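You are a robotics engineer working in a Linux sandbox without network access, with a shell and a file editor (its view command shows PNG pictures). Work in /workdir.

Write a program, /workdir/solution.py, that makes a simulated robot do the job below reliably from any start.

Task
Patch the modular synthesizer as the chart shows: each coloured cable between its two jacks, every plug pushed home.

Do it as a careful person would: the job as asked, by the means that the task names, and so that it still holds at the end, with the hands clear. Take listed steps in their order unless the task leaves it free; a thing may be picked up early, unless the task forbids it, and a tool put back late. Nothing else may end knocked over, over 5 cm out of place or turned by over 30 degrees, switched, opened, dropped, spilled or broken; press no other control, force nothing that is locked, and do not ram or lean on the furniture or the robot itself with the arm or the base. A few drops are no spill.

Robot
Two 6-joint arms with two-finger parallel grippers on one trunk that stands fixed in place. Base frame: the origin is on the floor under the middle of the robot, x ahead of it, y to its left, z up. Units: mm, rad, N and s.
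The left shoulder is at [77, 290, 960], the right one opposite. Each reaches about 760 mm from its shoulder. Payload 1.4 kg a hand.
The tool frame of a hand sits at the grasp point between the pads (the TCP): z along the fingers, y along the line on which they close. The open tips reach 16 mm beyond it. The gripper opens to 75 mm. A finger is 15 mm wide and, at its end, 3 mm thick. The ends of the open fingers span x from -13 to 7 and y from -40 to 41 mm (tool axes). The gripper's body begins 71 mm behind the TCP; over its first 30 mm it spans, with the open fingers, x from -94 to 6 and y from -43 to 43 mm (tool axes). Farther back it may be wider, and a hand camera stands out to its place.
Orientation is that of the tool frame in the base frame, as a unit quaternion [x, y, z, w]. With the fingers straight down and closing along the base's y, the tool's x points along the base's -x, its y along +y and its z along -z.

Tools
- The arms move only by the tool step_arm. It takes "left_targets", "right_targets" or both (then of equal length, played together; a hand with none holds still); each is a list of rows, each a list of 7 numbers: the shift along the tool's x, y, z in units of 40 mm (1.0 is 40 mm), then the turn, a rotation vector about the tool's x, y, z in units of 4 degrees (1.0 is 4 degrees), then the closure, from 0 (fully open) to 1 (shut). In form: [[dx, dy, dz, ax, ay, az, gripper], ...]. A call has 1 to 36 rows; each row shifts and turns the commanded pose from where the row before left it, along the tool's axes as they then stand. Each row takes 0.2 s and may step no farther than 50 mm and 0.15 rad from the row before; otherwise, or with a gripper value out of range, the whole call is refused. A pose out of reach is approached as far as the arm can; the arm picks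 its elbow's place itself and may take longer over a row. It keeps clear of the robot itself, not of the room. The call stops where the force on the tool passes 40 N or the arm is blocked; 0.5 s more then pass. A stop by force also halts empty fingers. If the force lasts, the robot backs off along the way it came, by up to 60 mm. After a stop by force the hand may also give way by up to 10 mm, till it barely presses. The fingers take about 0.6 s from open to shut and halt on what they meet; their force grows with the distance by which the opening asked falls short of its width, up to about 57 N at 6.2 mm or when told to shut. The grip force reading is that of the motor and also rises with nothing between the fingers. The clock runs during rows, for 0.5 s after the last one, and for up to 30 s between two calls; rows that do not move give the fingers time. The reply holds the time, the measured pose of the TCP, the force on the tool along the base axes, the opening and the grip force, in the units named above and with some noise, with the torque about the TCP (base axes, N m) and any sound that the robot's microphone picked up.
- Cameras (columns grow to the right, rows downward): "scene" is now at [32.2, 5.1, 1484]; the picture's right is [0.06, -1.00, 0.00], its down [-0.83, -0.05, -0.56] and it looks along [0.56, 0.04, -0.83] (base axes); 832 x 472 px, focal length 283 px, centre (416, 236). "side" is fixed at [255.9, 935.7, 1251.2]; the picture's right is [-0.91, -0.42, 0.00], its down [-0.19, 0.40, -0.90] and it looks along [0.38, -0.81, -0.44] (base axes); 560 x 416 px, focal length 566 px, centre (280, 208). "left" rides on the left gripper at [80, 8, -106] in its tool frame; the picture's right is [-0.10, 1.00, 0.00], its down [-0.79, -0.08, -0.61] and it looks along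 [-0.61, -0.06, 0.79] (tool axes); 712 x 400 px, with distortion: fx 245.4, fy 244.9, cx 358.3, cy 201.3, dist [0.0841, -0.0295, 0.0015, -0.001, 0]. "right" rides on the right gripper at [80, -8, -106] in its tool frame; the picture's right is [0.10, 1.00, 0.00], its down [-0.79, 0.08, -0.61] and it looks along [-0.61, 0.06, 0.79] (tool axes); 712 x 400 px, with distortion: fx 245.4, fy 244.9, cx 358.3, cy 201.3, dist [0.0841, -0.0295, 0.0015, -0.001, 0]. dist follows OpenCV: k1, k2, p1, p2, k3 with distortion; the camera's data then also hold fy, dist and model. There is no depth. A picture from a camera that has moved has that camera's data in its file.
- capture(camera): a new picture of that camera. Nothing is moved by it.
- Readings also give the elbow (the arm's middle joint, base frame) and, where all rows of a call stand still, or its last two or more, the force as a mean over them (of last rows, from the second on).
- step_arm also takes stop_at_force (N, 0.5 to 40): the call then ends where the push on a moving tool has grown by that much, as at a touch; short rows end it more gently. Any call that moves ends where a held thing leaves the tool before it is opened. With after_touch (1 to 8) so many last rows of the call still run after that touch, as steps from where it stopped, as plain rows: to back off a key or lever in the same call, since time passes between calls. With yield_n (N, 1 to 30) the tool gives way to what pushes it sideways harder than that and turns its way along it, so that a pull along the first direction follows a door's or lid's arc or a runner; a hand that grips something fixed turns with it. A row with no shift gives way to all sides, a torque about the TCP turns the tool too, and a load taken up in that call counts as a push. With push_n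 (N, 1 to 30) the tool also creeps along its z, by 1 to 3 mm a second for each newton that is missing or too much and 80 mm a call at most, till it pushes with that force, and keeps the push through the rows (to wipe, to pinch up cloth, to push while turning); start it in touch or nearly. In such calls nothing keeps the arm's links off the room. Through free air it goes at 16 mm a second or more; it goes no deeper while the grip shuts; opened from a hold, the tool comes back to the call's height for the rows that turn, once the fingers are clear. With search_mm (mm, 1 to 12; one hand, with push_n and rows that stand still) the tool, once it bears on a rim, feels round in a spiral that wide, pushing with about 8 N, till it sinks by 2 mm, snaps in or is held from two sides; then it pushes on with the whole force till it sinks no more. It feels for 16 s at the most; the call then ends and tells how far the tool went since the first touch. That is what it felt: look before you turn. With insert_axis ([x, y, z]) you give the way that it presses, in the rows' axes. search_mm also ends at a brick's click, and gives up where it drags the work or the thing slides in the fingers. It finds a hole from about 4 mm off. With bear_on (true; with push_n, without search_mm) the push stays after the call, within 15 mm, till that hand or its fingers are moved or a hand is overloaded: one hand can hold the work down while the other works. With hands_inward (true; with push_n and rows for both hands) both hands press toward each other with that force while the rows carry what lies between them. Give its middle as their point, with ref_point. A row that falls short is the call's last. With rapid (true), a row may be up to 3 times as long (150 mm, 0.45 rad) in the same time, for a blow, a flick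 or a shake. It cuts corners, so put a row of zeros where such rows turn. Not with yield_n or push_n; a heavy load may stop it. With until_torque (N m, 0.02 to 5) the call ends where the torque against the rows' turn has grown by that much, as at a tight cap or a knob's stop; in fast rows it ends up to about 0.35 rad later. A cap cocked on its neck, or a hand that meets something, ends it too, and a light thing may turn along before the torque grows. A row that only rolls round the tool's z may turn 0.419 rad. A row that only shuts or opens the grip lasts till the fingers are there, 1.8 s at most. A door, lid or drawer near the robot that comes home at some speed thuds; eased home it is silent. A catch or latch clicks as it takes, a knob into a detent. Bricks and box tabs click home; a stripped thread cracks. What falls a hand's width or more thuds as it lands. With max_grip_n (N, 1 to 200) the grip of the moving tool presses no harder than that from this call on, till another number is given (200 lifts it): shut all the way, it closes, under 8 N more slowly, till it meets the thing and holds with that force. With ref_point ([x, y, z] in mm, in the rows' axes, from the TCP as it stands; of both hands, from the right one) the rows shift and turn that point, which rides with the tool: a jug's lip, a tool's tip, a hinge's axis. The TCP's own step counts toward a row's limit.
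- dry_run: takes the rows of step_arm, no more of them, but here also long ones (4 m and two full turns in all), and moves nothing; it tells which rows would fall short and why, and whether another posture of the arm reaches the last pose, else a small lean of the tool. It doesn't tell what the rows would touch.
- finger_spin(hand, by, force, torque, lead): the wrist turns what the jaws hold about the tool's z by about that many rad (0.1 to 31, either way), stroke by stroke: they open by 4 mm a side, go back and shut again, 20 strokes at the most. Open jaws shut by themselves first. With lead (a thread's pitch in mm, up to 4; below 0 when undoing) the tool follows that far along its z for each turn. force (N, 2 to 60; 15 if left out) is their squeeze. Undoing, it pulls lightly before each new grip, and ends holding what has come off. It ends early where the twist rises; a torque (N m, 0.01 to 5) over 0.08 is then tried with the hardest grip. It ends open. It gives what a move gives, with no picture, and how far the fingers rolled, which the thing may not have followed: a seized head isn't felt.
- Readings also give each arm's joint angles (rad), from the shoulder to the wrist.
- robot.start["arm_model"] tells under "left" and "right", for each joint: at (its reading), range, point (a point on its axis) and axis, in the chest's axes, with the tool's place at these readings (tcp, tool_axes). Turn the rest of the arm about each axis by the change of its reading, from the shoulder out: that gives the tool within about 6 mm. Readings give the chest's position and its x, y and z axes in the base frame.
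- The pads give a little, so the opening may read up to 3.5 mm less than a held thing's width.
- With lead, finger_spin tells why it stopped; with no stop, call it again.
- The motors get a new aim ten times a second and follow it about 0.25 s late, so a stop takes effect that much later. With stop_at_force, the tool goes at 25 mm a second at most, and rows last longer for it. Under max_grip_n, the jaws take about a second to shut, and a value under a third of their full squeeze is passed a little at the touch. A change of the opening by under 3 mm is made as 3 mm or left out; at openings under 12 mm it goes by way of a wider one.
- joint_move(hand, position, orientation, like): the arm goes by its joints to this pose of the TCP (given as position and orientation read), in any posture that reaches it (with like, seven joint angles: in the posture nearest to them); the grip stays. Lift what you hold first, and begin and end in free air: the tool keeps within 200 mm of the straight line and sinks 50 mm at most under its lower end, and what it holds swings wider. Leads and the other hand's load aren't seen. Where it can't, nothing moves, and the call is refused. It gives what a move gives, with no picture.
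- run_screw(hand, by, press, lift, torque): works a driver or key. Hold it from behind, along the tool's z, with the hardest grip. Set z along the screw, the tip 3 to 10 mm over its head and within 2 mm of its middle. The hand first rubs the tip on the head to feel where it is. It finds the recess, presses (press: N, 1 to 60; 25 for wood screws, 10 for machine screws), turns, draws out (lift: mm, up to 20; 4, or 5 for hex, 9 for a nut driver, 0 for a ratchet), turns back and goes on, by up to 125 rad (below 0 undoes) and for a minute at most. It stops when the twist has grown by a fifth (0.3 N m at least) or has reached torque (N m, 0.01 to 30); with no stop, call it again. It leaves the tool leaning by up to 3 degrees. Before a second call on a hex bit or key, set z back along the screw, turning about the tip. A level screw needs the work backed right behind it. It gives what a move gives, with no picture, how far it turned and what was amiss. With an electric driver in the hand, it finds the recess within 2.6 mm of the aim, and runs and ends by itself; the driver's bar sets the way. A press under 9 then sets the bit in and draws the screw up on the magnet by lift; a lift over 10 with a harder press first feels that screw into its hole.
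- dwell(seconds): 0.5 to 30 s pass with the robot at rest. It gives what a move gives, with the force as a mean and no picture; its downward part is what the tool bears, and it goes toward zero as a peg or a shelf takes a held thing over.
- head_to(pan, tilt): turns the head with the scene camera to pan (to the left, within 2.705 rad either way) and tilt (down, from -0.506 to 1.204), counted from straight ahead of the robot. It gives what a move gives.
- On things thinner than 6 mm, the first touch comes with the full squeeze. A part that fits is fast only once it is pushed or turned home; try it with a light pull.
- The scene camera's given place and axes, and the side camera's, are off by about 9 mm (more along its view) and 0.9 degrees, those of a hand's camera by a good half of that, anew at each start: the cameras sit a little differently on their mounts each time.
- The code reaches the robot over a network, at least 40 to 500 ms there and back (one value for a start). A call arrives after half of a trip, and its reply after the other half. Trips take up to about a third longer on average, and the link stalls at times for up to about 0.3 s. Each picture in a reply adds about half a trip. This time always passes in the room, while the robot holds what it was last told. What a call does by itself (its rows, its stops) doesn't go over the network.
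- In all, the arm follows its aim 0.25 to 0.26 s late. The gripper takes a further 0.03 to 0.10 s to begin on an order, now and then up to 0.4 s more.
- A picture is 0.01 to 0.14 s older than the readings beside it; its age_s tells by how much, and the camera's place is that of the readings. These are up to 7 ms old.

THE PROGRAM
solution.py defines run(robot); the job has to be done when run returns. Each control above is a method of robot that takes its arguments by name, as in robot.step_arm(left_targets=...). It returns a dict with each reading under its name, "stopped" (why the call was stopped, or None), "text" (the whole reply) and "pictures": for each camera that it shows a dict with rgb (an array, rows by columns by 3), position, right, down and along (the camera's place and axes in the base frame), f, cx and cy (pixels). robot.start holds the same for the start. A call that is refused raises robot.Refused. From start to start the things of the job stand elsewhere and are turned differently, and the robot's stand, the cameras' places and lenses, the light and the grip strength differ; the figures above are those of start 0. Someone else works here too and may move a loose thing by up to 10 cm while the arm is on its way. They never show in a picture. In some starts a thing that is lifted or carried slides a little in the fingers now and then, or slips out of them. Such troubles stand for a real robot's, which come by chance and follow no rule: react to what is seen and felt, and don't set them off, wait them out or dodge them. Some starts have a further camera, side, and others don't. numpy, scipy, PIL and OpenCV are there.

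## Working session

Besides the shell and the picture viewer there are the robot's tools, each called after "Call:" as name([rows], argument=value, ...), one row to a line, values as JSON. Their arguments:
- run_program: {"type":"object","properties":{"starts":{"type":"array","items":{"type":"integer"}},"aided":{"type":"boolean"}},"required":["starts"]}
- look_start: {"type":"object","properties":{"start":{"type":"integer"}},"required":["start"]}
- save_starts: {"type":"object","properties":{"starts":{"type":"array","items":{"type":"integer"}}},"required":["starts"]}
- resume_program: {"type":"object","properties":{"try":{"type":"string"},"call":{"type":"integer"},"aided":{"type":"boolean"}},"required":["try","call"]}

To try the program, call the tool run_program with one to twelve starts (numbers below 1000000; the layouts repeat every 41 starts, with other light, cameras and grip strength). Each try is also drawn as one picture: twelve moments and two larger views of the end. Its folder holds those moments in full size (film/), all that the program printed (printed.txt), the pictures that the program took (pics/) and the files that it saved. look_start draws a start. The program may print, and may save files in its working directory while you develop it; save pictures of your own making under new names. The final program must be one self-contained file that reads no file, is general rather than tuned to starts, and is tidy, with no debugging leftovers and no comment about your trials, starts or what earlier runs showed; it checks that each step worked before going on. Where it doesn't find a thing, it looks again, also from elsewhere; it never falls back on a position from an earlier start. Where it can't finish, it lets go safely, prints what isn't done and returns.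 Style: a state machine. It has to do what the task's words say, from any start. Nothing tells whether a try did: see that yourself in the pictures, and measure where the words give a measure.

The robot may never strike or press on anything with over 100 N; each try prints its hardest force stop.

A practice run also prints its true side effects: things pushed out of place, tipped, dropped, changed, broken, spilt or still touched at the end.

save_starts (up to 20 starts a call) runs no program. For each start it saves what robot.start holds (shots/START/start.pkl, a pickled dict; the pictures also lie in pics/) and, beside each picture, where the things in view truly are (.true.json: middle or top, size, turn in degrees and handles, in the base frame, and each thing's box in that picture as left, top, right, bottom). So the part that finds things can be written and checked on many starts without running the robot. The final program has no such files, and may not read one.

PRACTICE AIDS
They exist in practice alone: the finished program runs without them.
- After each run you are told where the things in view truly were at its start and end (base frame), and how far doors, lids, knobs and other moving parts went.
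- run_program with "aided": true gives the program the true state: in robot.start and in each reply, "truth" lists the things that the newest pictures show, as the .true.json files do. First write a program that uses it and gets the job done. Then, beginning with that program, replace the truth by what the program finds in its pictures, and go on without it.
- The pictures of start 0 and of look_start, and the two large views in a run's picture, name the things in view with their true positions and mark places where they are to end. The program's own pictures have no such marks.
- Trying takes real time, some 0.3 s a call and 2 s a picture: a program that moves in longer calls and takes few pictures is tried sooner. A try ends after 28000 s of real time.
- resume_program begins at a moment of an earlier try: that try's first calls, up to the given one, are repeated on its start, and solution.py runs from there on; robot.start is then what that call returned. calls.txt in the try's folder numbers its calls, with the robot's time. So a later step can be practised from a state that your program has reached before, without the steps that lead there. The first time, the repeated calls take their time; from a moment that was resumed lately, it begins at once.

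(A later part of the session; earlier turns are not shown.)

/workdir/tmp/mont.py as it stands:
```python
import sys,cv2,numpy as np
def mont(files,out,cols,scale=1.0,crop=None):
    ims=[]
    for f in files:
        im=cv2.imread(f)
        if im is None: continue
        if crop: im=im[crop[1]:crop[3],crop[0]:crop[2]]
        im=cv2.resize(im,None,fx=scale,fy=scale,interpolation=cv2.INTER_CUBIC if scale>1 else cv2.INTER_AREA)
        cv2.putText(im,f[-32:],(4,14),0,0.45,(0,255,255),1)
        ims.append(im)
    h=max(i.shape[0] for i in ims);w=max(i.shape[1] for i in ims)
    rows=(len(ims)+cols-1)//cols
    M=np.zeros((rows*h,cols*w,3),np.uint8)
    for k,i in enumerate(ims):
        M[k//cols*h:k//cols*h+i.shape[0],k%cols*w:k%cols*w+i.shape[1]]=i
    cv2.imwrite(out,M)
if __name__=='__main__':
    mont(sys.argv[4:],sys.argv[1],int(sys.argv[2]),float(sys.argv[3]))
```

```bash
cd /workdir; python3 tmp/mont.py tmp/a.png 2 1.2 shots/{1,2,3,4,5,6}/pics/000_left.png; python3 - <<'E'
import cv2
im=cv2.imread('/workdir/shots/4/pics/000_side.png')
cv2.imwrite('/workdir/tmp/b.png',cv2.resize(im,None,fx=3,fy=3,interpolation=cv2.INTER_CUBIC))
E
```

```text
(no output)
```

View /workdir/tmp/a.png

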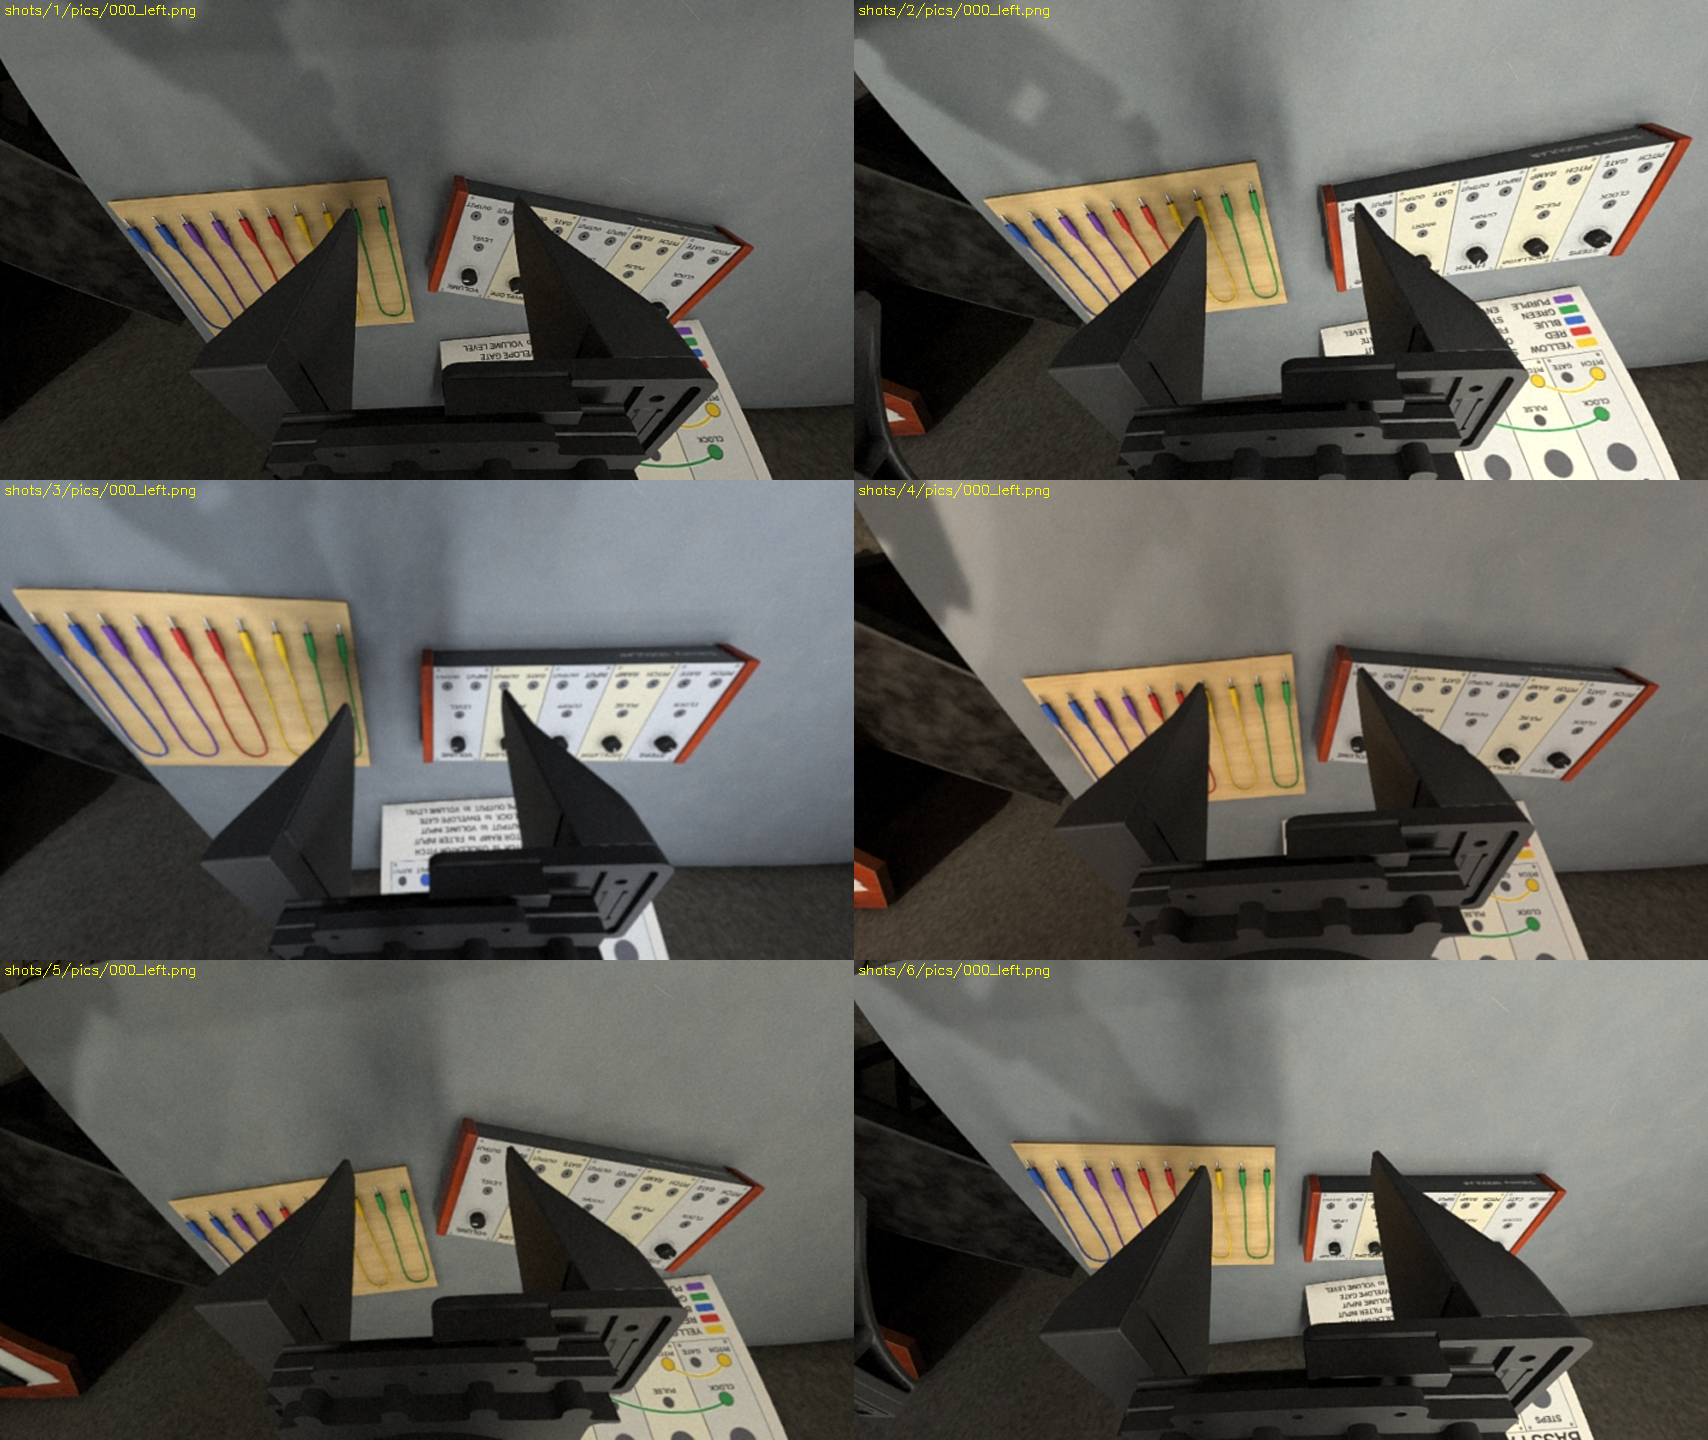

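View /workdir/tmp/b.png

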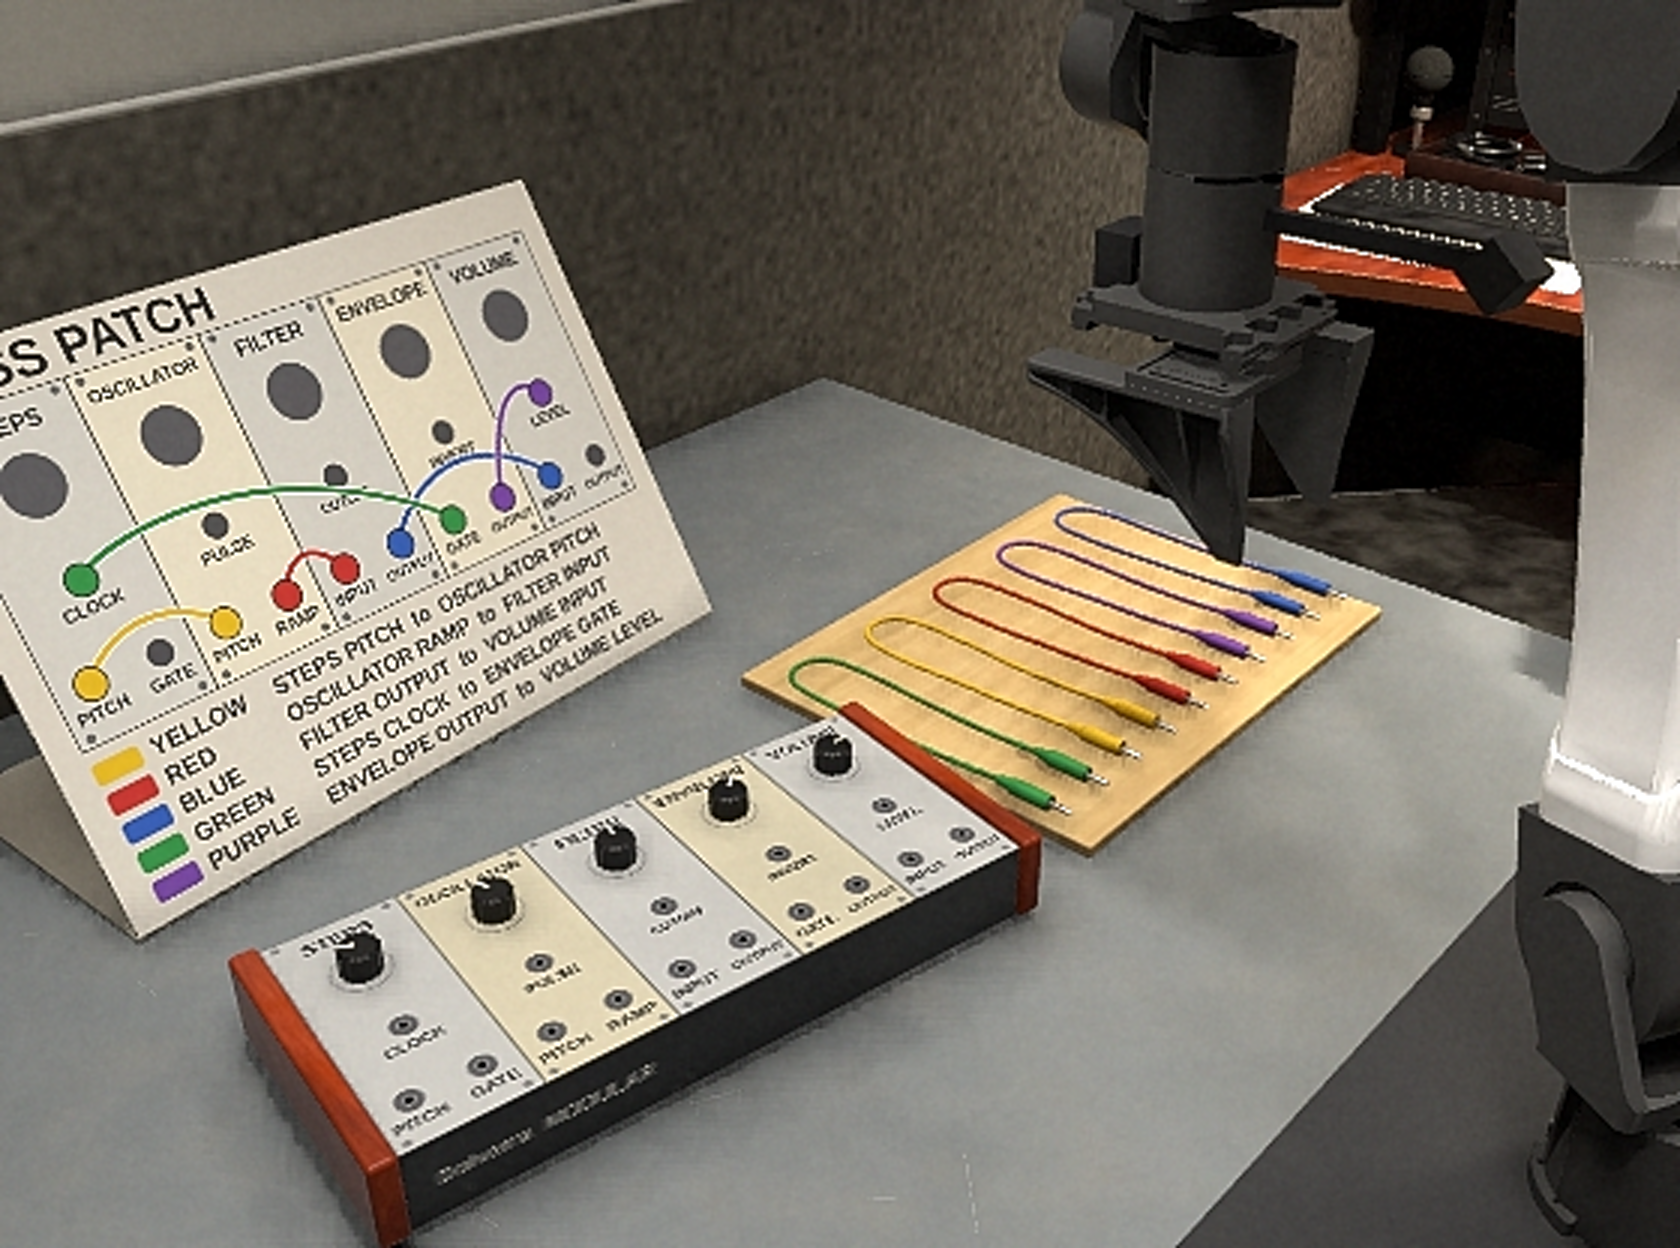

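```bash
cd /workdir; python3 tmp/mont.py tmp/a.png 5 0.7 shots/{9..28}/pics/000_side.png;  python3 tmp/mont.py tmp/b.png 4 0.7 shots/{29..39}/pics/000_side.png
```

```text
(no output)
```

View /workdir/tmp/a.png

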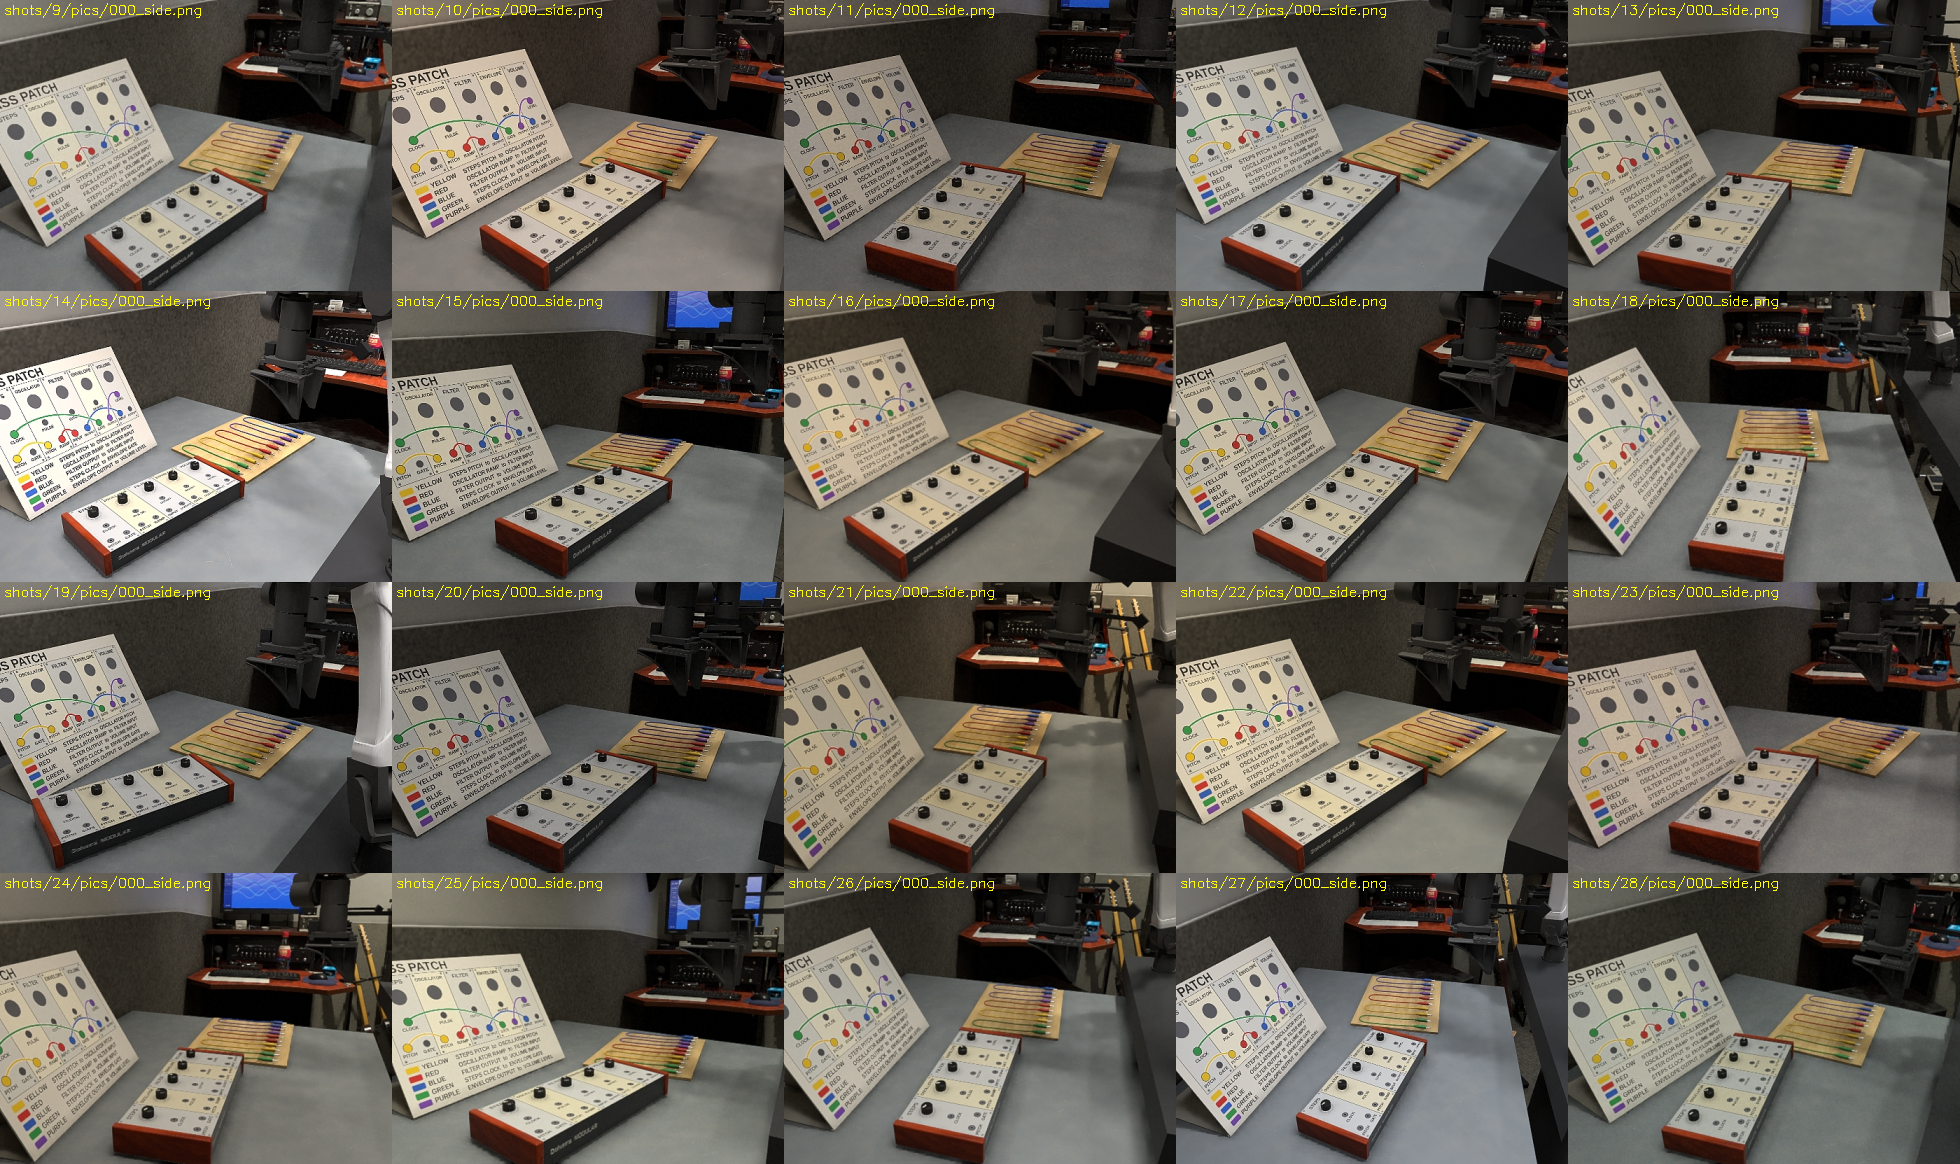

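View /workdir/tmp/b.png

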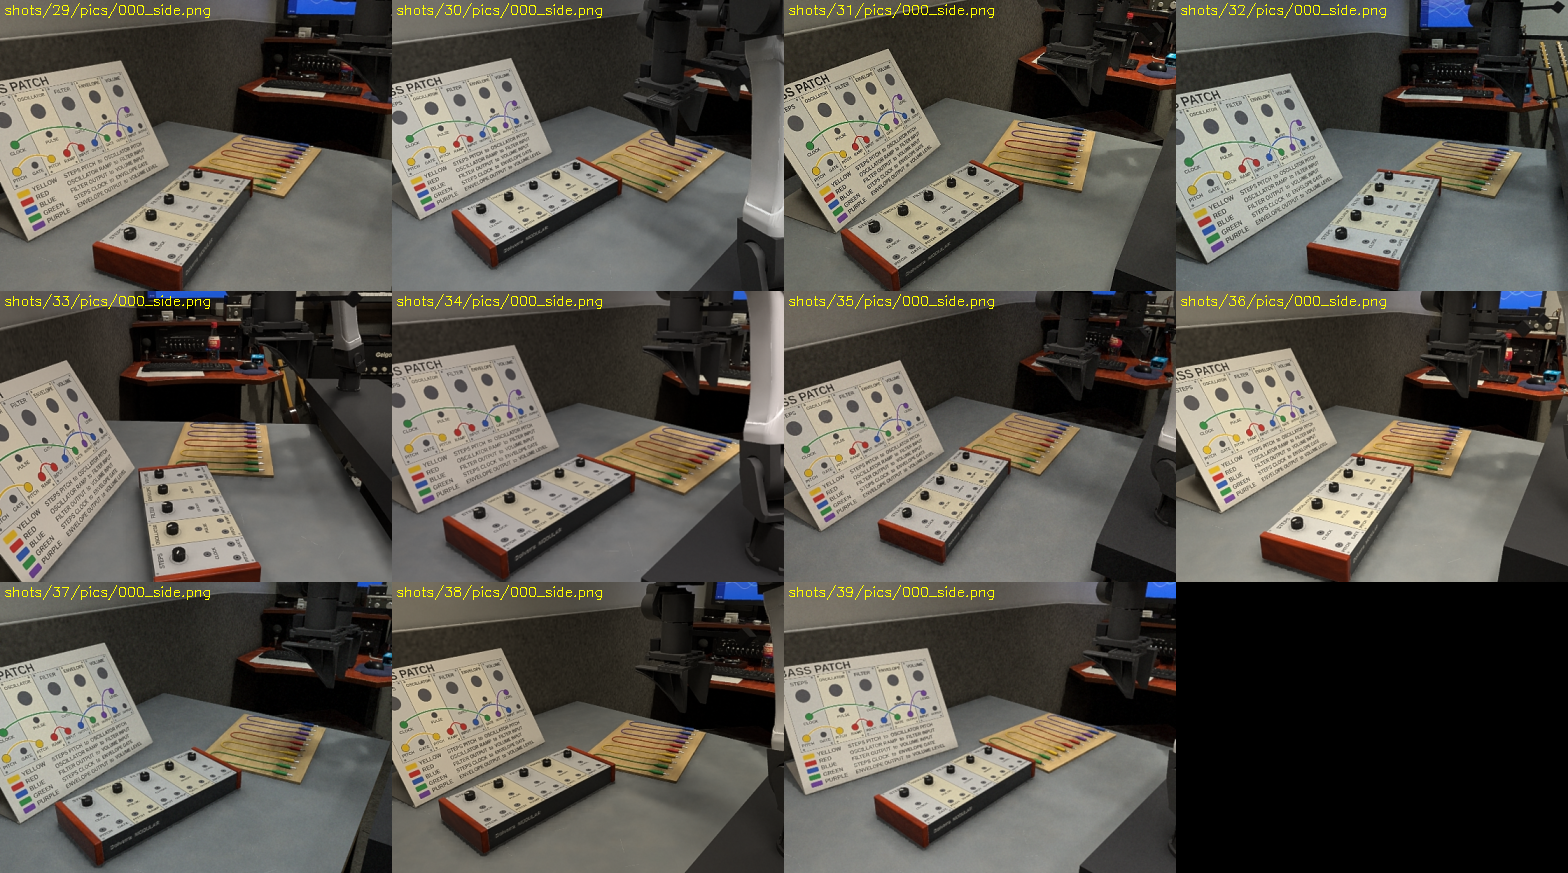

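```bash
cd /workdir; cat > tmp/kin.py <<'E'
import numpy as np,pickle
from scipy.spatial.transform import Rotation as Rot
class Arm:
    def __init__(s,m,chest=(0,0,960)):
        s.at=np.array(m['at']);s.rng=np.array(m['range']);s.pt=np.array(m['point'])+chest;s.ax=np.array(m['axis'],float)
        s.idx=[i for i in range(7) if np.linalg.norm(s.ax[i])>.5]
        for i in s.idx: s.ax[i]/=np.linalg.norm(s.ax[i])
        s.tcp=np.array(m['tcp'])+chest; s.R=Rot.from_matrix(np.array(m['tool_axes']).T).as_matrix()
    def fk(s,q):
        R=np.eye(3);t=np.zeros(3);P=[];A=[]
        for i in s.idx:
            p=R@s.pt[i]+t;a=R@s.ax[i];P.append(p);A.append(a)
            D=Rot.from_rotvec(a*(q[i]-s.at[i])).as_matrix()
            R=D@R;t=D@(t-p)+p
        return R@s.tcp+t,R@s.R,np.array(P),np.array(A)
    def ik(s,p,R,q0=None,it=60):
        q=np.array(s.at if q0 is None else q0,float)
        for k in range(it):
            pp,RR,P,A=s.fk(q)
            e=np.r_[(p-pp)/200,Rot.from_matrix(R@RR.T).as_rotvec()]
            if np.linalg.norm(e)<1e-4: return q,0
            J=np.r_[np.cross(A,pp-P).T/200,A.T]
            d=np.linalg.solve(J.T@J+1e-3*np.eye(6),J.T@e)
            d*=min(1,0.4/np.abs(d).max())
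            q[s.idx]+=d;q=np.clip(q,s.rng[:,0],s.rng[:,1])
        return q,np.linalg.norm(e)
def Rz(a): return Rot.from_euler('z',a,degrees=True).as_matrix()
def Ry(a): return Rot.from_euler('y',a,degrees=True).as_matrix()
def Rx(a): return Rot.from_euler('x',a,degrees=True).as_matrix()
DOWN=np.diag([-1.,1,-1])
def ori(yaw,fwd): return Rz(yaw)@Ry(-fwd)@DOWN
st=pickle.load(open('/workdir/shots/0/start.pkl','rb'))
L=Arm(st['arm_model']['left']);Rr=Arm(st['arm_model']['right'])
if __name__=='__main__':
    np.set_printoptions(precision=2,suppress=True,linewidth=200)
    print(L.fk(np.array([0,0,0,1.57,0,1.57,0])))
    print(ori(0,30))
    for z,fw in [(754,0),(754,-20),(754,-30),(810,0),(810,30),(810,60)]:
        print('z',z,'fwd',fw)
        for x in range(650,249,-50):
            print(x,end=' ')
            for y in range(550,-401,-50):
                a=L.ik(np.array([x,y,z]),ori(0,fw))[1]<1e-3;b=Rr.ik(np.array([x,y,z]),ori(0,fw))[1]<1e-3
                print('.LRB'[a+2*b],end='  ')
            print()
        print('    '+' '.join('%2d'%(abs(y)//10) for y in range(550,-401,-50)))
E
python3 tmp/kin.py
```

```text
(array([ 565.29,  299.84, 1240.28]), array([[ 0.,  0.,  1.],
       [-0.,  1., -0.],
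       [-1., -0.,  0.]]), array([[  60.  ,  300.  ,  919.1 ],
       [  80.01,  299.98,  960.  ],
       [  79.98,  299.99, 1224.02],
       [ 325.  ,  300.02, 1284.13],
       [ 398.9 ,  300.01, 1323.66],
       [ 434.31,  299.94, 1284.24]]), array([[ 0.,  0., -1.],
       [ 0.,  1.,  0.],
       [ 0.,  1.,  0.],
       [ 0.,  1.,  0.],
       [-0.,  0.,  1.],
       [-1.,  0., -0.]]))
[[-0.87  0.    0.5 ]
 [ 0.    1.    0.  ]
 [-0.5   0.   -0.87]]
z 754 fwd 0
650 .  .  .  .  .  .  .  .  .  .  .  .  .  .  .  .  .  .  .  .  
600 .  .  .  .  .  .  .  .  .  .  .  .  .  .  .  .  .  .  .  .  
550 .  .  .  .  .  L  .  .  .  .  .  .  .  .  .  .  .  R  .  .  
500 .  L  L  L  L  L  L  L  L  L  .  .  .  R  R  R  R  R  R  R  
450 L  L  L  L  L  L  L  L  L  L  L  B  R  R  R  R  R  R  R  R  
400 L  L  L  L  L  L  L  L  L  L  B  B  B  R  R  R  R  R  R  R  
350 L  L  L  L  L  L  L  L  L  B  B  B  B  B  R  R  R  R  R  R  
300 L  L  L  L  L  L  L  L  B  B  B  B  B  B  B  R  R  R  R  R  
250 L  L  L  L  L  L  L  L  B  B  B  B  B  B  B  R  R  R  R  R  
    55 50 45 40 35 30 25 20 15 10  5  0  5 10 15 20 25 30 35 40
z 754 fwd -20
650 .  .  .  .  .  .  .  .  .  .  .  .  .  .  .  .  .  .  .  .  
600 .  .  .  .  .  .  .  .  .  .  .  .  .  .  .  .  .  .  .  .  
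550 .  .  .  .  .  .  .  .  .  .  .  .  .  .  .  .  .  .  .  .  
500 .  .  .  .  .  .  .  .  .  .  .  .  .  .  .  .  .  .  .  .  
450 .  .  .  L  L  L  L  L  .  .  .  .  .  .  .  R  R  R  R  R  
400 L  L  L  L  L  L  L  L  L  L  L  .  R  R  R  R  R  R  R  R  
350 L  L  L  L  L  L  L  L  L  L  L  B  R  R  R  R  R  R  R  R  
300 L  L  L  L  L  L  L  L  L  L  B  B  B  R  R  R  R  R  R  R  
250 L  L  L  L  L  L  L  L  L  B  B  B  B  B  R  R  R  R  R  R  
    55 50 45 40 35 30 25 20 15 10  5  0  5 10 15 20 25 30 35 40
z 754 fwd -30
650 .  .  .  .  .  .  .  .  .  .  .  .  .  .  .  .  .  .  .  .  
600 .  .  .  .  .  .  .  .  .  .  .  .  .  .  .  .  .  .  .  .  
550 .  .  .  .  .  .  .  .  .  .  .  .  .  .  .  .  .  .  .  .  
500 .  .  .  .  .  .  .  .  .  .  .  .  .  .  .  .  .  .  .  .  
450 .  .  .  .  .  .  .  .  .  .  .  .  .  .  .  .  .  .  .  .  
400 .  .  .  L  L  L  L  L  .  .  .  .  .  .  .  R  R  R  R  R  
350 L  L  L  L  L  L  L  L  L  L  L  .  R  R  R  R  R  R  R  R  
300 L  L  L  L  L  L  L  L  L  L  L  B  R  R  R  R  R  R  R  R  
250 L  L  L  L  L  L  L  L  L  B  B  B  B  B  R  R  R  R  R  R  
    55 50 45 40 35 30 25 20 15 10  5  0  5 10 15 20 25 30 35 40
z 810 fwd 0
650 .  .  .  .  .  .  .  .  .  .  .  .  .  .  .  .  .  .  .  .  
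600 .  .  .  .  .  .  .  .  .  .  .  .  .  .  .  .  .  .  .  .  
550 .  .  .  .  .  .  .  .  .  .  .  .  .  .  .  .  .  .  .  .  
500 .  L  L  L  L  L  L  L  L  L  .  .  .  R  R  R  R  R  R  R  
450 L  L  L  L  L  L  L  L  L  L  L  B  R  R  R  R  R  R  R  R  
400 L  L  L  L  L  L  L  L  L  L  B  B  B  R  R  R  R  R  R  R  
350 L  L  L  L  L  L  L  L  L  B  B  B  B  B  R  R  R  R  R  R  
300 L  L  L  L  L  L  L  L  L  B  B  B  B  B  R  R  R  R  R  R  
250 L  L  L  L  L  L  L  L  B  B  B  B  B  B  B  R  R  R  R  R  
    55 50 45 40 35 30 25 20 15 10  5  0  5 10 15 20 25 30 35 40
z 810 fwd 30
650 .  .  L  L  L  L  L  L  L  .  .  .  .  .  R  R  R  R  R  R  
600 L  L  L  L  L  L  L  L  L  L  L  .  R  R  R  R  R  R  R  R  
550 L  L  L  L  L  L  L  L  L  L  L  B  R  R  R  R  R  R  R  R  
500 L  L  L  L  L  L  L  L  L  L  B  B  B  R  R  R  R  R  R  R  
450 L  L  L  L  L  L  L  L  L  B  B  B  B  B  R  R  R  R  R  R  
400 L  L  L  L  L  L  L  L  B  B  B  B  B  B  B  R  R  R  R  R  
350 L  L  L  L  L  L  L  L  B  B  B  B  B  B  B  R  R  R  R  R  
300 L  L  L  L  L  L  L  B  B  B  B  B  B  B  B  B  R  R  R  R  
250 L  L  L  L  L  L  L  B  B  B  B  B  B  B  B  B  R  R  R  R  
    55 50 45 40 35 30 25 20 15 10  5  0  5 10 15 20 25 30 35 40
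z 810 fwd 60
650 L  L  L  L  L  L  L  L  L  L  B  B  B  R  R  R  R  R  R  R  
600 L  L  L  L  L  L  L  L  L  B  B  B  B  B  R  R  R  R  R  R  
550 L  L  L  L  L  L  L  L  B  B  B  B  B  B  B  R  R  R  R  R  
500 L  L  L  L  L  L  L  L  B  B  B  B  B  B  B  R  R  R  R  R  
450 L  L  L  L  L  L  L  B  B  B  B  B  B  B  B  B  R  R  R  R  
400 L  L  L  L  L  L  L  B  B  B  B  B  B  B  B  B  R  R  R  R  
350 L  L  L  L  L  .  L  B  B  B  B  B  B  B  B  B  R  .  R  R  
300 L  L  L  .  .  .  .  R  B  B  B  B  B  B  B  L  .  .  .  .  
250 L  L  L  .  .  .  .  R  B  B  B  B  B  B  B  L  .  .  .  .  
    55 50 45 40 35 30 25 20 15 10  5  0  5 10 15 20 25 30 35 40
```

```bash
cd /workdir; cat > tmp/base0.py <<'E'
import numpy as np, cv2, time, pickle, os
from scipy.spatial.transform import Rotation as Rot
np.set_printoptions(precision=2,suppress=True,linewidth=200)
def Rz(a): return Rot.from_euler('z',a,degrees=True).as_matrix()
def Ry(a): return Rot.from_euler('y',a,degrees=True).as_matrix()
def Rx(a): return Rot.from_euler('x',a,degrees=True).as_matrix()
DOWN=np.diag([-1.,1,-1])
def ori(yaw,fwd,side=0): return Rz(yaw)@Rx(side)@Ry(-fwd)@DOWN
class Bot:
    def __init__(s,robot):
        s.r=robot;s.last=robot.start
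        s.cmd={h:s.pose(h) for h in('left','right')}
        s.g={h:1-s.last[h+'_finger_gap']/75 for h in('left','right')}
        s.g={h:min(1,max(0,v)) for h,v in s.g.items()}
    def pose(s,h): return np.array(s.last[h+'_position'],float),Rot.from_quat(s.last[h+'_orientation']).as_matrix()
    def rows(s,h,p,R,g,n):
        p0,R0=s.cmd[h];rv=Rot.from_matrix(R0.T@R).as_rotvec()/n;out=[];Rc=R0
        for i in range(n):
            out.append([*(Rc.T@(p-p0)/n/40),*(np.degrees(rv)/4),g]);Rc=Rc@Rot.from_rotvec(rv).as_matrix()
        return [[float(v) for v in r] for r in out]
    def go(s,step=30,rest=0,**kw):
        T={h:kw.pop(h) for h in('left','right') if h in kw};n=1
        for h,t in T.items():
            p0,R0=s.cmd[h]
            n=max(n,int(np.ceil(np.linalg.norm(np.array(t[0])-p0)/step)),int(np.ceil(Rot.from_matrix(R0.T@t[1]).magnitude()/0.12)))
        a={}
        for h,t in T.items():
            if len(t)>2: s.g[h]=t[2]
            a[h+'_targets']=s.rows(h,np.array(t[0],float),t[1],s.g[h],n)+[[0,0,0,0,0,0,s.g[h]]]*rest
            s.cmd[h]=(np.array(t[0],float),t[1])
        t0=time.time()
        s.last=s.r.step_arm(**a,**kw)
        for h in T:
            p,R=s.pose(h)
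            print(h,'t',s.last['t'],'n',n,'p',p,'err',p-s.cmd[h][0],np.degrees(Rot.from_matrix(R@s.cmd[h][1].T).as_rotvec()),'F',s.last[h+'_force'],'gap',s.last[h+'_finger_gap'],s.last[h+'_grasp_force'],s.last['stopped'],list(s.last['pictures']),'wall %.1f'%(time.time()-t0))
        return s.last
    def cap(s,c,name=None):
        t0=time.time();r=s.r.capture(camera=c)
        print('cap',c,name,r.get('t'),'wall %.1f'%(time.time()-t0))
        if name: pickle.dump(r,open(name+'.pkl','wb'))
        return r
E
cat tmp/base0.py > solution.py; cat >> solution.py <<'E'
def run(robot):
    print(os.getcwd(),os.listdir('.'),[a for a in dir(robot) if a[0]!='_'])
    b=Bot(robot)
    r=b.go(left=([250,450,1000],ori(30,0)),right=([265,-450,976],ori(0,0)))
    print(r['text'])
    r=b.cap('scene','s0');print(r['text'],list(r))
    b.go(left=([480,330,900],ori(0,0)));b.cap('left','l0')
    b.go(left=([520,260,850],ori(0,0)));b.cap('left','l1')
    b.go(left=([520,330,850],ori(0,30)));b.cap('left','l2')
    b.go(left=([520,400,850],ori(0,0)));b.cap('left','l3')
    b.go(left=([400,100,950],ori(0,30)),right=([400,-80,900],ori(70,40)));b.cap('right','r0');b.cap('side');b.cap('left','l4')
    b.go(left=([400,100,950],ori(0,30),0.8),rest=4);b.cap('right','r1');b.cap('left','l5')
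    b.go(left=([400,100,950],ori(0,30),1),rest=4);b.cap('right','r2');b.cap('left','l6')
    b.go(left=([400,100,950],ori(-60,30),0.8),rest=4);b.cap('right','r3')
E
```

```text
(no output)
```

Call:
run_program(starts=[0], aided=true)

```text
start 0: the program ran to its end; ended at 33 s after 22 calls; force stops 0; side effects: none; picture: runs/004_start0/film.png
truly, at the start (base frame, mm): yellow synth cable middle [593.0, 29.0, 751.0]; yellow mini plug middle [482.0, 47.0, 754.0], turned -90.0 degrees; yellow mini plug middle [482.0, 11.0, 754.0], turned -90.0 degrees; red synth cable middle [593.0, -40.0, 751.0]; red mini plug middle [482.0, -23.0, 754.0], turned -90.0 degrees; red mini plug middle [482.0, -59.0, 754.0], turned -90.0 degrees; blue synth cable middle [593.0, -181.0, 751.0]; blue mini plug middle [482.0, -163.0, 754.0], turned -90.0 degrees; blue mini plug middle [482.0, -199.0, 754.0], turned -90.0 degrees; green synth cable middle [593.0, 99.0, 751.0]; green mini plug middle [482.0, 117.0, 754.0], turned -90.0 degrees; green mini plug middle [482.0, 81.0, 754.0], turned -90.0 degrees; purple synth cable middle [593.0, -111.0, 751.0]; purple mini plug middle [482.0, -93.0, 754.0], turned -90.0 degrees; purple mini plug middle [482.0, -129.0, 754.0], turned -90.0 degrees; modular gain knob middle [604.0, 214.0, 796.0], turned to 218.0 degrees (shut 0.0, open 270.0)
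truly, at the end (base frame, mm): yellow synth cable middle [593.0, 29.0, 751.0]; yellow mini plug middle [482.0, 47.0, 754.0], turned -90.0 degrees; yellow mini plug middle [482.0, 11.0, 754.0], turned -90.0 degrees; red synth cable middle [593.0, -40.0, 751.0]; red mini plug middle [482.0, -23.0, 754.0], turned -90.0 degrees; red mini plug middle [482.0, -59.0, 754.0], turned -90.0 degrees; blue synth cable middle [593.0, -181.0, 751.0]; blue mini plug middle [482.0, -163.0, 754.0], turned -90.0 degrees; blue mini plug middle [482.0, -199.0, 754.0], turned -90.0 degrees; green synth cable middle [593.0, 99.0, 751.0]; green mini plug middle [482.0, 117.0, 754.0], turned -90.0 degrees; green mini plug middle [482.0, 81.0, 754.0], turned -90.0 degrees; purple synth cable middle [593.0, -111.0, 751.0]; purple mini plug middle [482.0, -93.0, 754.0], turned -90.0 degrees; purple mini plug middle [482.0, -129.0, 754.0], turned -90.0 degrees; cable board middle [566.0, -41.0, 744.0], turned -90.0 degrees
truly, parts that move: modular gain knob turns from 0 (shut) to 270 (open) degrees: 218 at the start, 218 to 218 on the way, 218 at the end; modular tempo knob turns from 0 (shut) to 270 (open) degrees: 70 at the start, 70 to 70 on the way, 70 at the end; modular cutoff knob turns from 0 (shut) to 270 (open) degrees: 144 at the start, 144 to 144 on the way, 144 at the end; modular decay knob turns from 0 (shut) to 270 (open) degrees: 181 at the start, 181 to 181 on the way, 181 at the end; modular tune knob turns from 0 (shut) to 270 (open) degrees: 107 at the start, 107 to 107 on the way, 107 at the end
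[-1.1 -1.1  0. ] [ 0.11  0.57 -0.46] F [1.7, -1.2, 0.6] gap 75.0 0.1 None [] wall 0.6
t: 3.2
left_position: [250.3, 451.0, 999.8]
left_orientation: [-0.265, 0.964, 0.003, 0.002]
left_force: [-1.9, -0.7, -2.5]
left_moment: [-0.01, -0.01, 0.0]
left_finger_gap: 75.0
left_grasp_force: 0.1
left_joint angles: [-0.648, 0.051, 0.0, 1.695, 1.391, 1.576, -0.112]
left_elbow: [86.8, 320.0, 1224.0]
right_position: [263.9, -451.1, 976.0]
right_orientation: [0.004, 1.0, 0.001, -0.005]
right_force: [1.7, -1.2, 0.6]
right_moment: [-0.01, 0.01, -0.03]
right_finger_gap: 75.0
right_grasp_force: 0.1
right_joint angles: [-0.546, 0.079, 0.0, 1.761, 1.311, 1.576, -0.536]
right_elbow: [95.0, -320.8, 1222.9]
left joints allow a turn about the tool's z of: [1.92, -2.269]
right joints allow a turn about the tool's z of: [2.793, -1.571]
chest position: [0.0, -0.1, 959.9]
chest axes: [[1.0, 0.0, 0.0], [0.0, 1.0, 0.0], [0.0, 0.0, 1.0]]
head pan, tilt: [0.065, 0.976]
cap scene s0 None wall 0.5
taken ['stopped', 'text', 'taken', 'truth', 'pictures']
left t 6.9 n 10 p [482.3 330.7 901.4] err [2.3 0.7 1.4] [-0.11 -1.15  0.8 ] F [-3.2, -0.9, -1.2] gap 75.0 0.1 None [] wall 0.5
cap left l0 None wall 0.4
left t 9.4 n 4 p [521.2 260.2 851.8] err [1.2 0.2 1.8] [-0.34 -0.69 -0.8 ] F [-4.6, 0.1, 0.3] gap 75.0 0.0 None [] wall 0.3
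cap left l1 None wall 0.5
left t 12.1 n 5 p [513.4 331.1 847. ] err [-6.6  1.1 -3. ] [0.21 1.76 1.  ] F [2.9, 0.4, 0.3] gap 75.0 0.0 None [] wall 0.4
cap left l2 None wall 0.5
left t 14.7 n 5 p [534.8 401.3 848.1] err [14.8  1.3 -1.9] [ 0.34 -4.01  0.57] F [-2.3, -0.1, -1.2] gap 75.0 0.2 None [] wall 0.4
cap left l3 None wall 0.5
left t 19.3 n 14 p [396.6 100.8 948.3] err [-3.4  0.8 -1.7] [-0.01  1.18 -1.31] F [1.5, -0.5, -0.6] gap 75.0 0.0 None [] wall 0.7
right t 19.3 n 14 p [396.  -83.4 898.1] err [-4.  -3.4 -1.9] [-0.69  0.98 -0.92] F [-2.6, -1.4, -0.2] gap 75.0 0.0 None [] wall 0.7
cap right r0 None wall 0.7
cap side None None wall 0.3
cap left l4 None wall 0.5
left t 23.7 n 1 p [398.7 100.2 950.5] err [-1.3  0.2  0.5] [-0.18  0.45 -0.64] F [-1.6, 0.7, -2.3] gap 15.4 0.0 None [] wall 0.4
cap right r1 None wall 0.4
cap left l5 None wall 0.4
left t 27.2 n 1 p [397.9 101.2 949.6] err [-2.1  1.2 -0.4] [ 0.04  0.57 -0.58] F [2.2, -1.4, 0.5] gap 0.0 40.2 None [] wall 0.4
cap right r2 None wall 0.4
cap left l6 None wall 0.4
left t 32.2 n 9 p [400.8 100.7 950.9] err [0.8 0.7 0.9] [-0.05 -0.38  0.64] F [-3.4, 1.1, 0.2] gap 15.0 0.1 None [] wall 0.6
cap right r3 None wall 0.4
```

```bash
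cd /workdir; ls -R runs/004_start0 | head -80; head -3 runs/004_start0/printed.txt; cat runs/004_start0/calls.txt | cut -c1-200; ls
```

```text
runs/004_start0:
calls.txt
film
film.png
l0.pkl
l1.pkl
l2.pkl
l3.pkl
l4.pkl
l5.pkl
l6.pkl
pics
printed.txt
r0.pkl
r1.pkl
r2.pkl
r3.pkl
s0.pkl
solution.py

runs/004_start0/film:
00_0s.png
01_4s.png
02_4s.png
03_9s.png
04_15s.png
05_15s.png
06_20s.png
07_20s.png
08_27s.png
09_33s.png
10_33s.png
11_33s.png

runs/004_start0/pics:
000_left.json
000_left.png
000_right.json
000_right.png
000_scene.json
000_scene.png
000_side.json
000_side.png
002_scene.json
002_scene.png
004_left.json
004_left.png
007_left.json
007_left.png
009_left.json
009_left.png
012_left.json
012_left.png
014_right.json
014_right.png
015_side.json
015_side.png
017_left.json
017_left.png
019_right.json
019_right.png
020_left.json
020_left.png
023_right.json
023_right.png
024_left.json
024_left.png
026_right.json
026_right.png
/workdir/runs/004_start0 ['.link', 'solution.py', 'printed.txt', 'pics'] ['Refused', 'start']
left t 3.2 n 12 p [250.3 451.  999.8] err [ 0.3  1.  -0.2] [ 0.39 -0.13  0.74] F [-1.9, -0.7, -2.5] gap 75.0 0.1 None [] wall 0.6
right t 3.2 n 12 p [ 263.9 -451.1  976. ] err [-1.1 -1.1  0. ] [ 0.11  0.57 -0.46] F [1.7, -1.2, 0.6] gap 75.0 0.1 None [] wall 0.6
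1 3.2 s step_arm
2 3.7 s capture
3 6.9 s step_arm
4 7.4 s capture
5 9.4 s step_arm
6 9.8 s capture
7 12.1 s step_arm
8 12.5 s capture
9 14.7 s step_arm
10 15.2 s capture
11 19.3 s step_arm
12 19.7 s capture
13 20.4 s capture
14 21.1 s capture
15 23.7 s step_arm
16 24.1 s capture
17 24.8 s capture
18 27.2 s step_arm
19 27.7 s capture
20 28.4 s capture
21 32.2 s step_arm
22 32.6 s capture
pics
runs
shots
solution.py
start0
tmp
```

View /workdir/runs/004_start0/film.png

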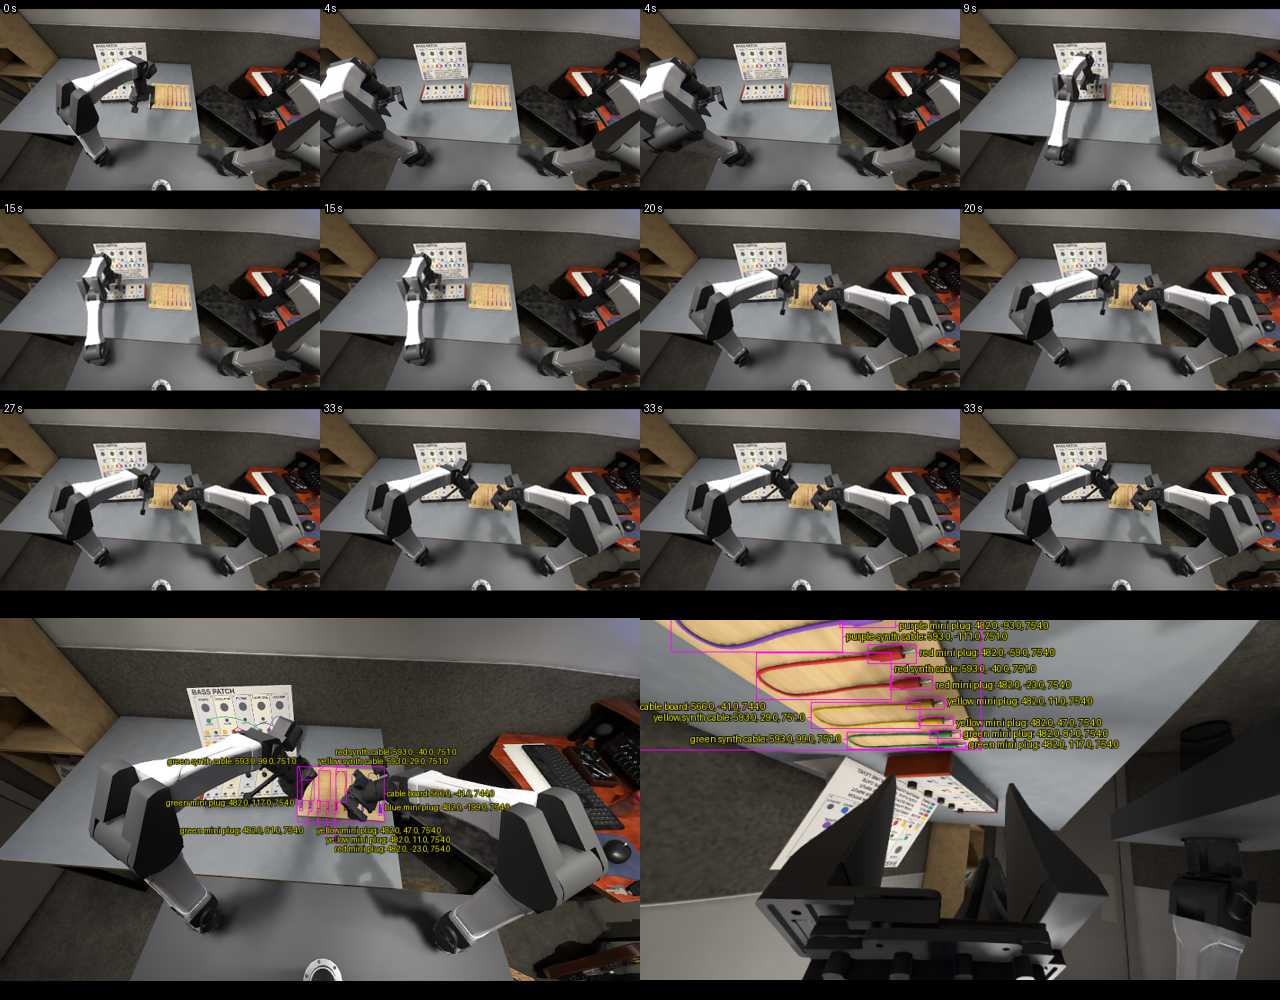

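```bash
cd /workdir; R=runs/004_start0/pics; python3 tmp/mont.py tmp/a.png 2 1.3 $R/{004,007,009,012,020,024}_left.png;  python3 - <<'E'
import cv2,numpy as np
R='/workdir/runs/004_start0/pics/'
a=cv2.resize(cv2.imread(R+'002_scene.png')[60:280,220:520],None,fx=3,fy=3,interpolation=cv2.INTER_CUBIC)
b=cv2.resize(cv2.imread(R+'015_side.png')[0:220,300:560],None,fx=3,fy=3,interpolation=cv2.INTER_CUBIC)
b=(255*(b/255.)**0.6).astype(np.uint8)
cv2.imwrite('/workdir/tmp/b.png',np.hstack([a,b]))
E
```

```text
(no output)
```

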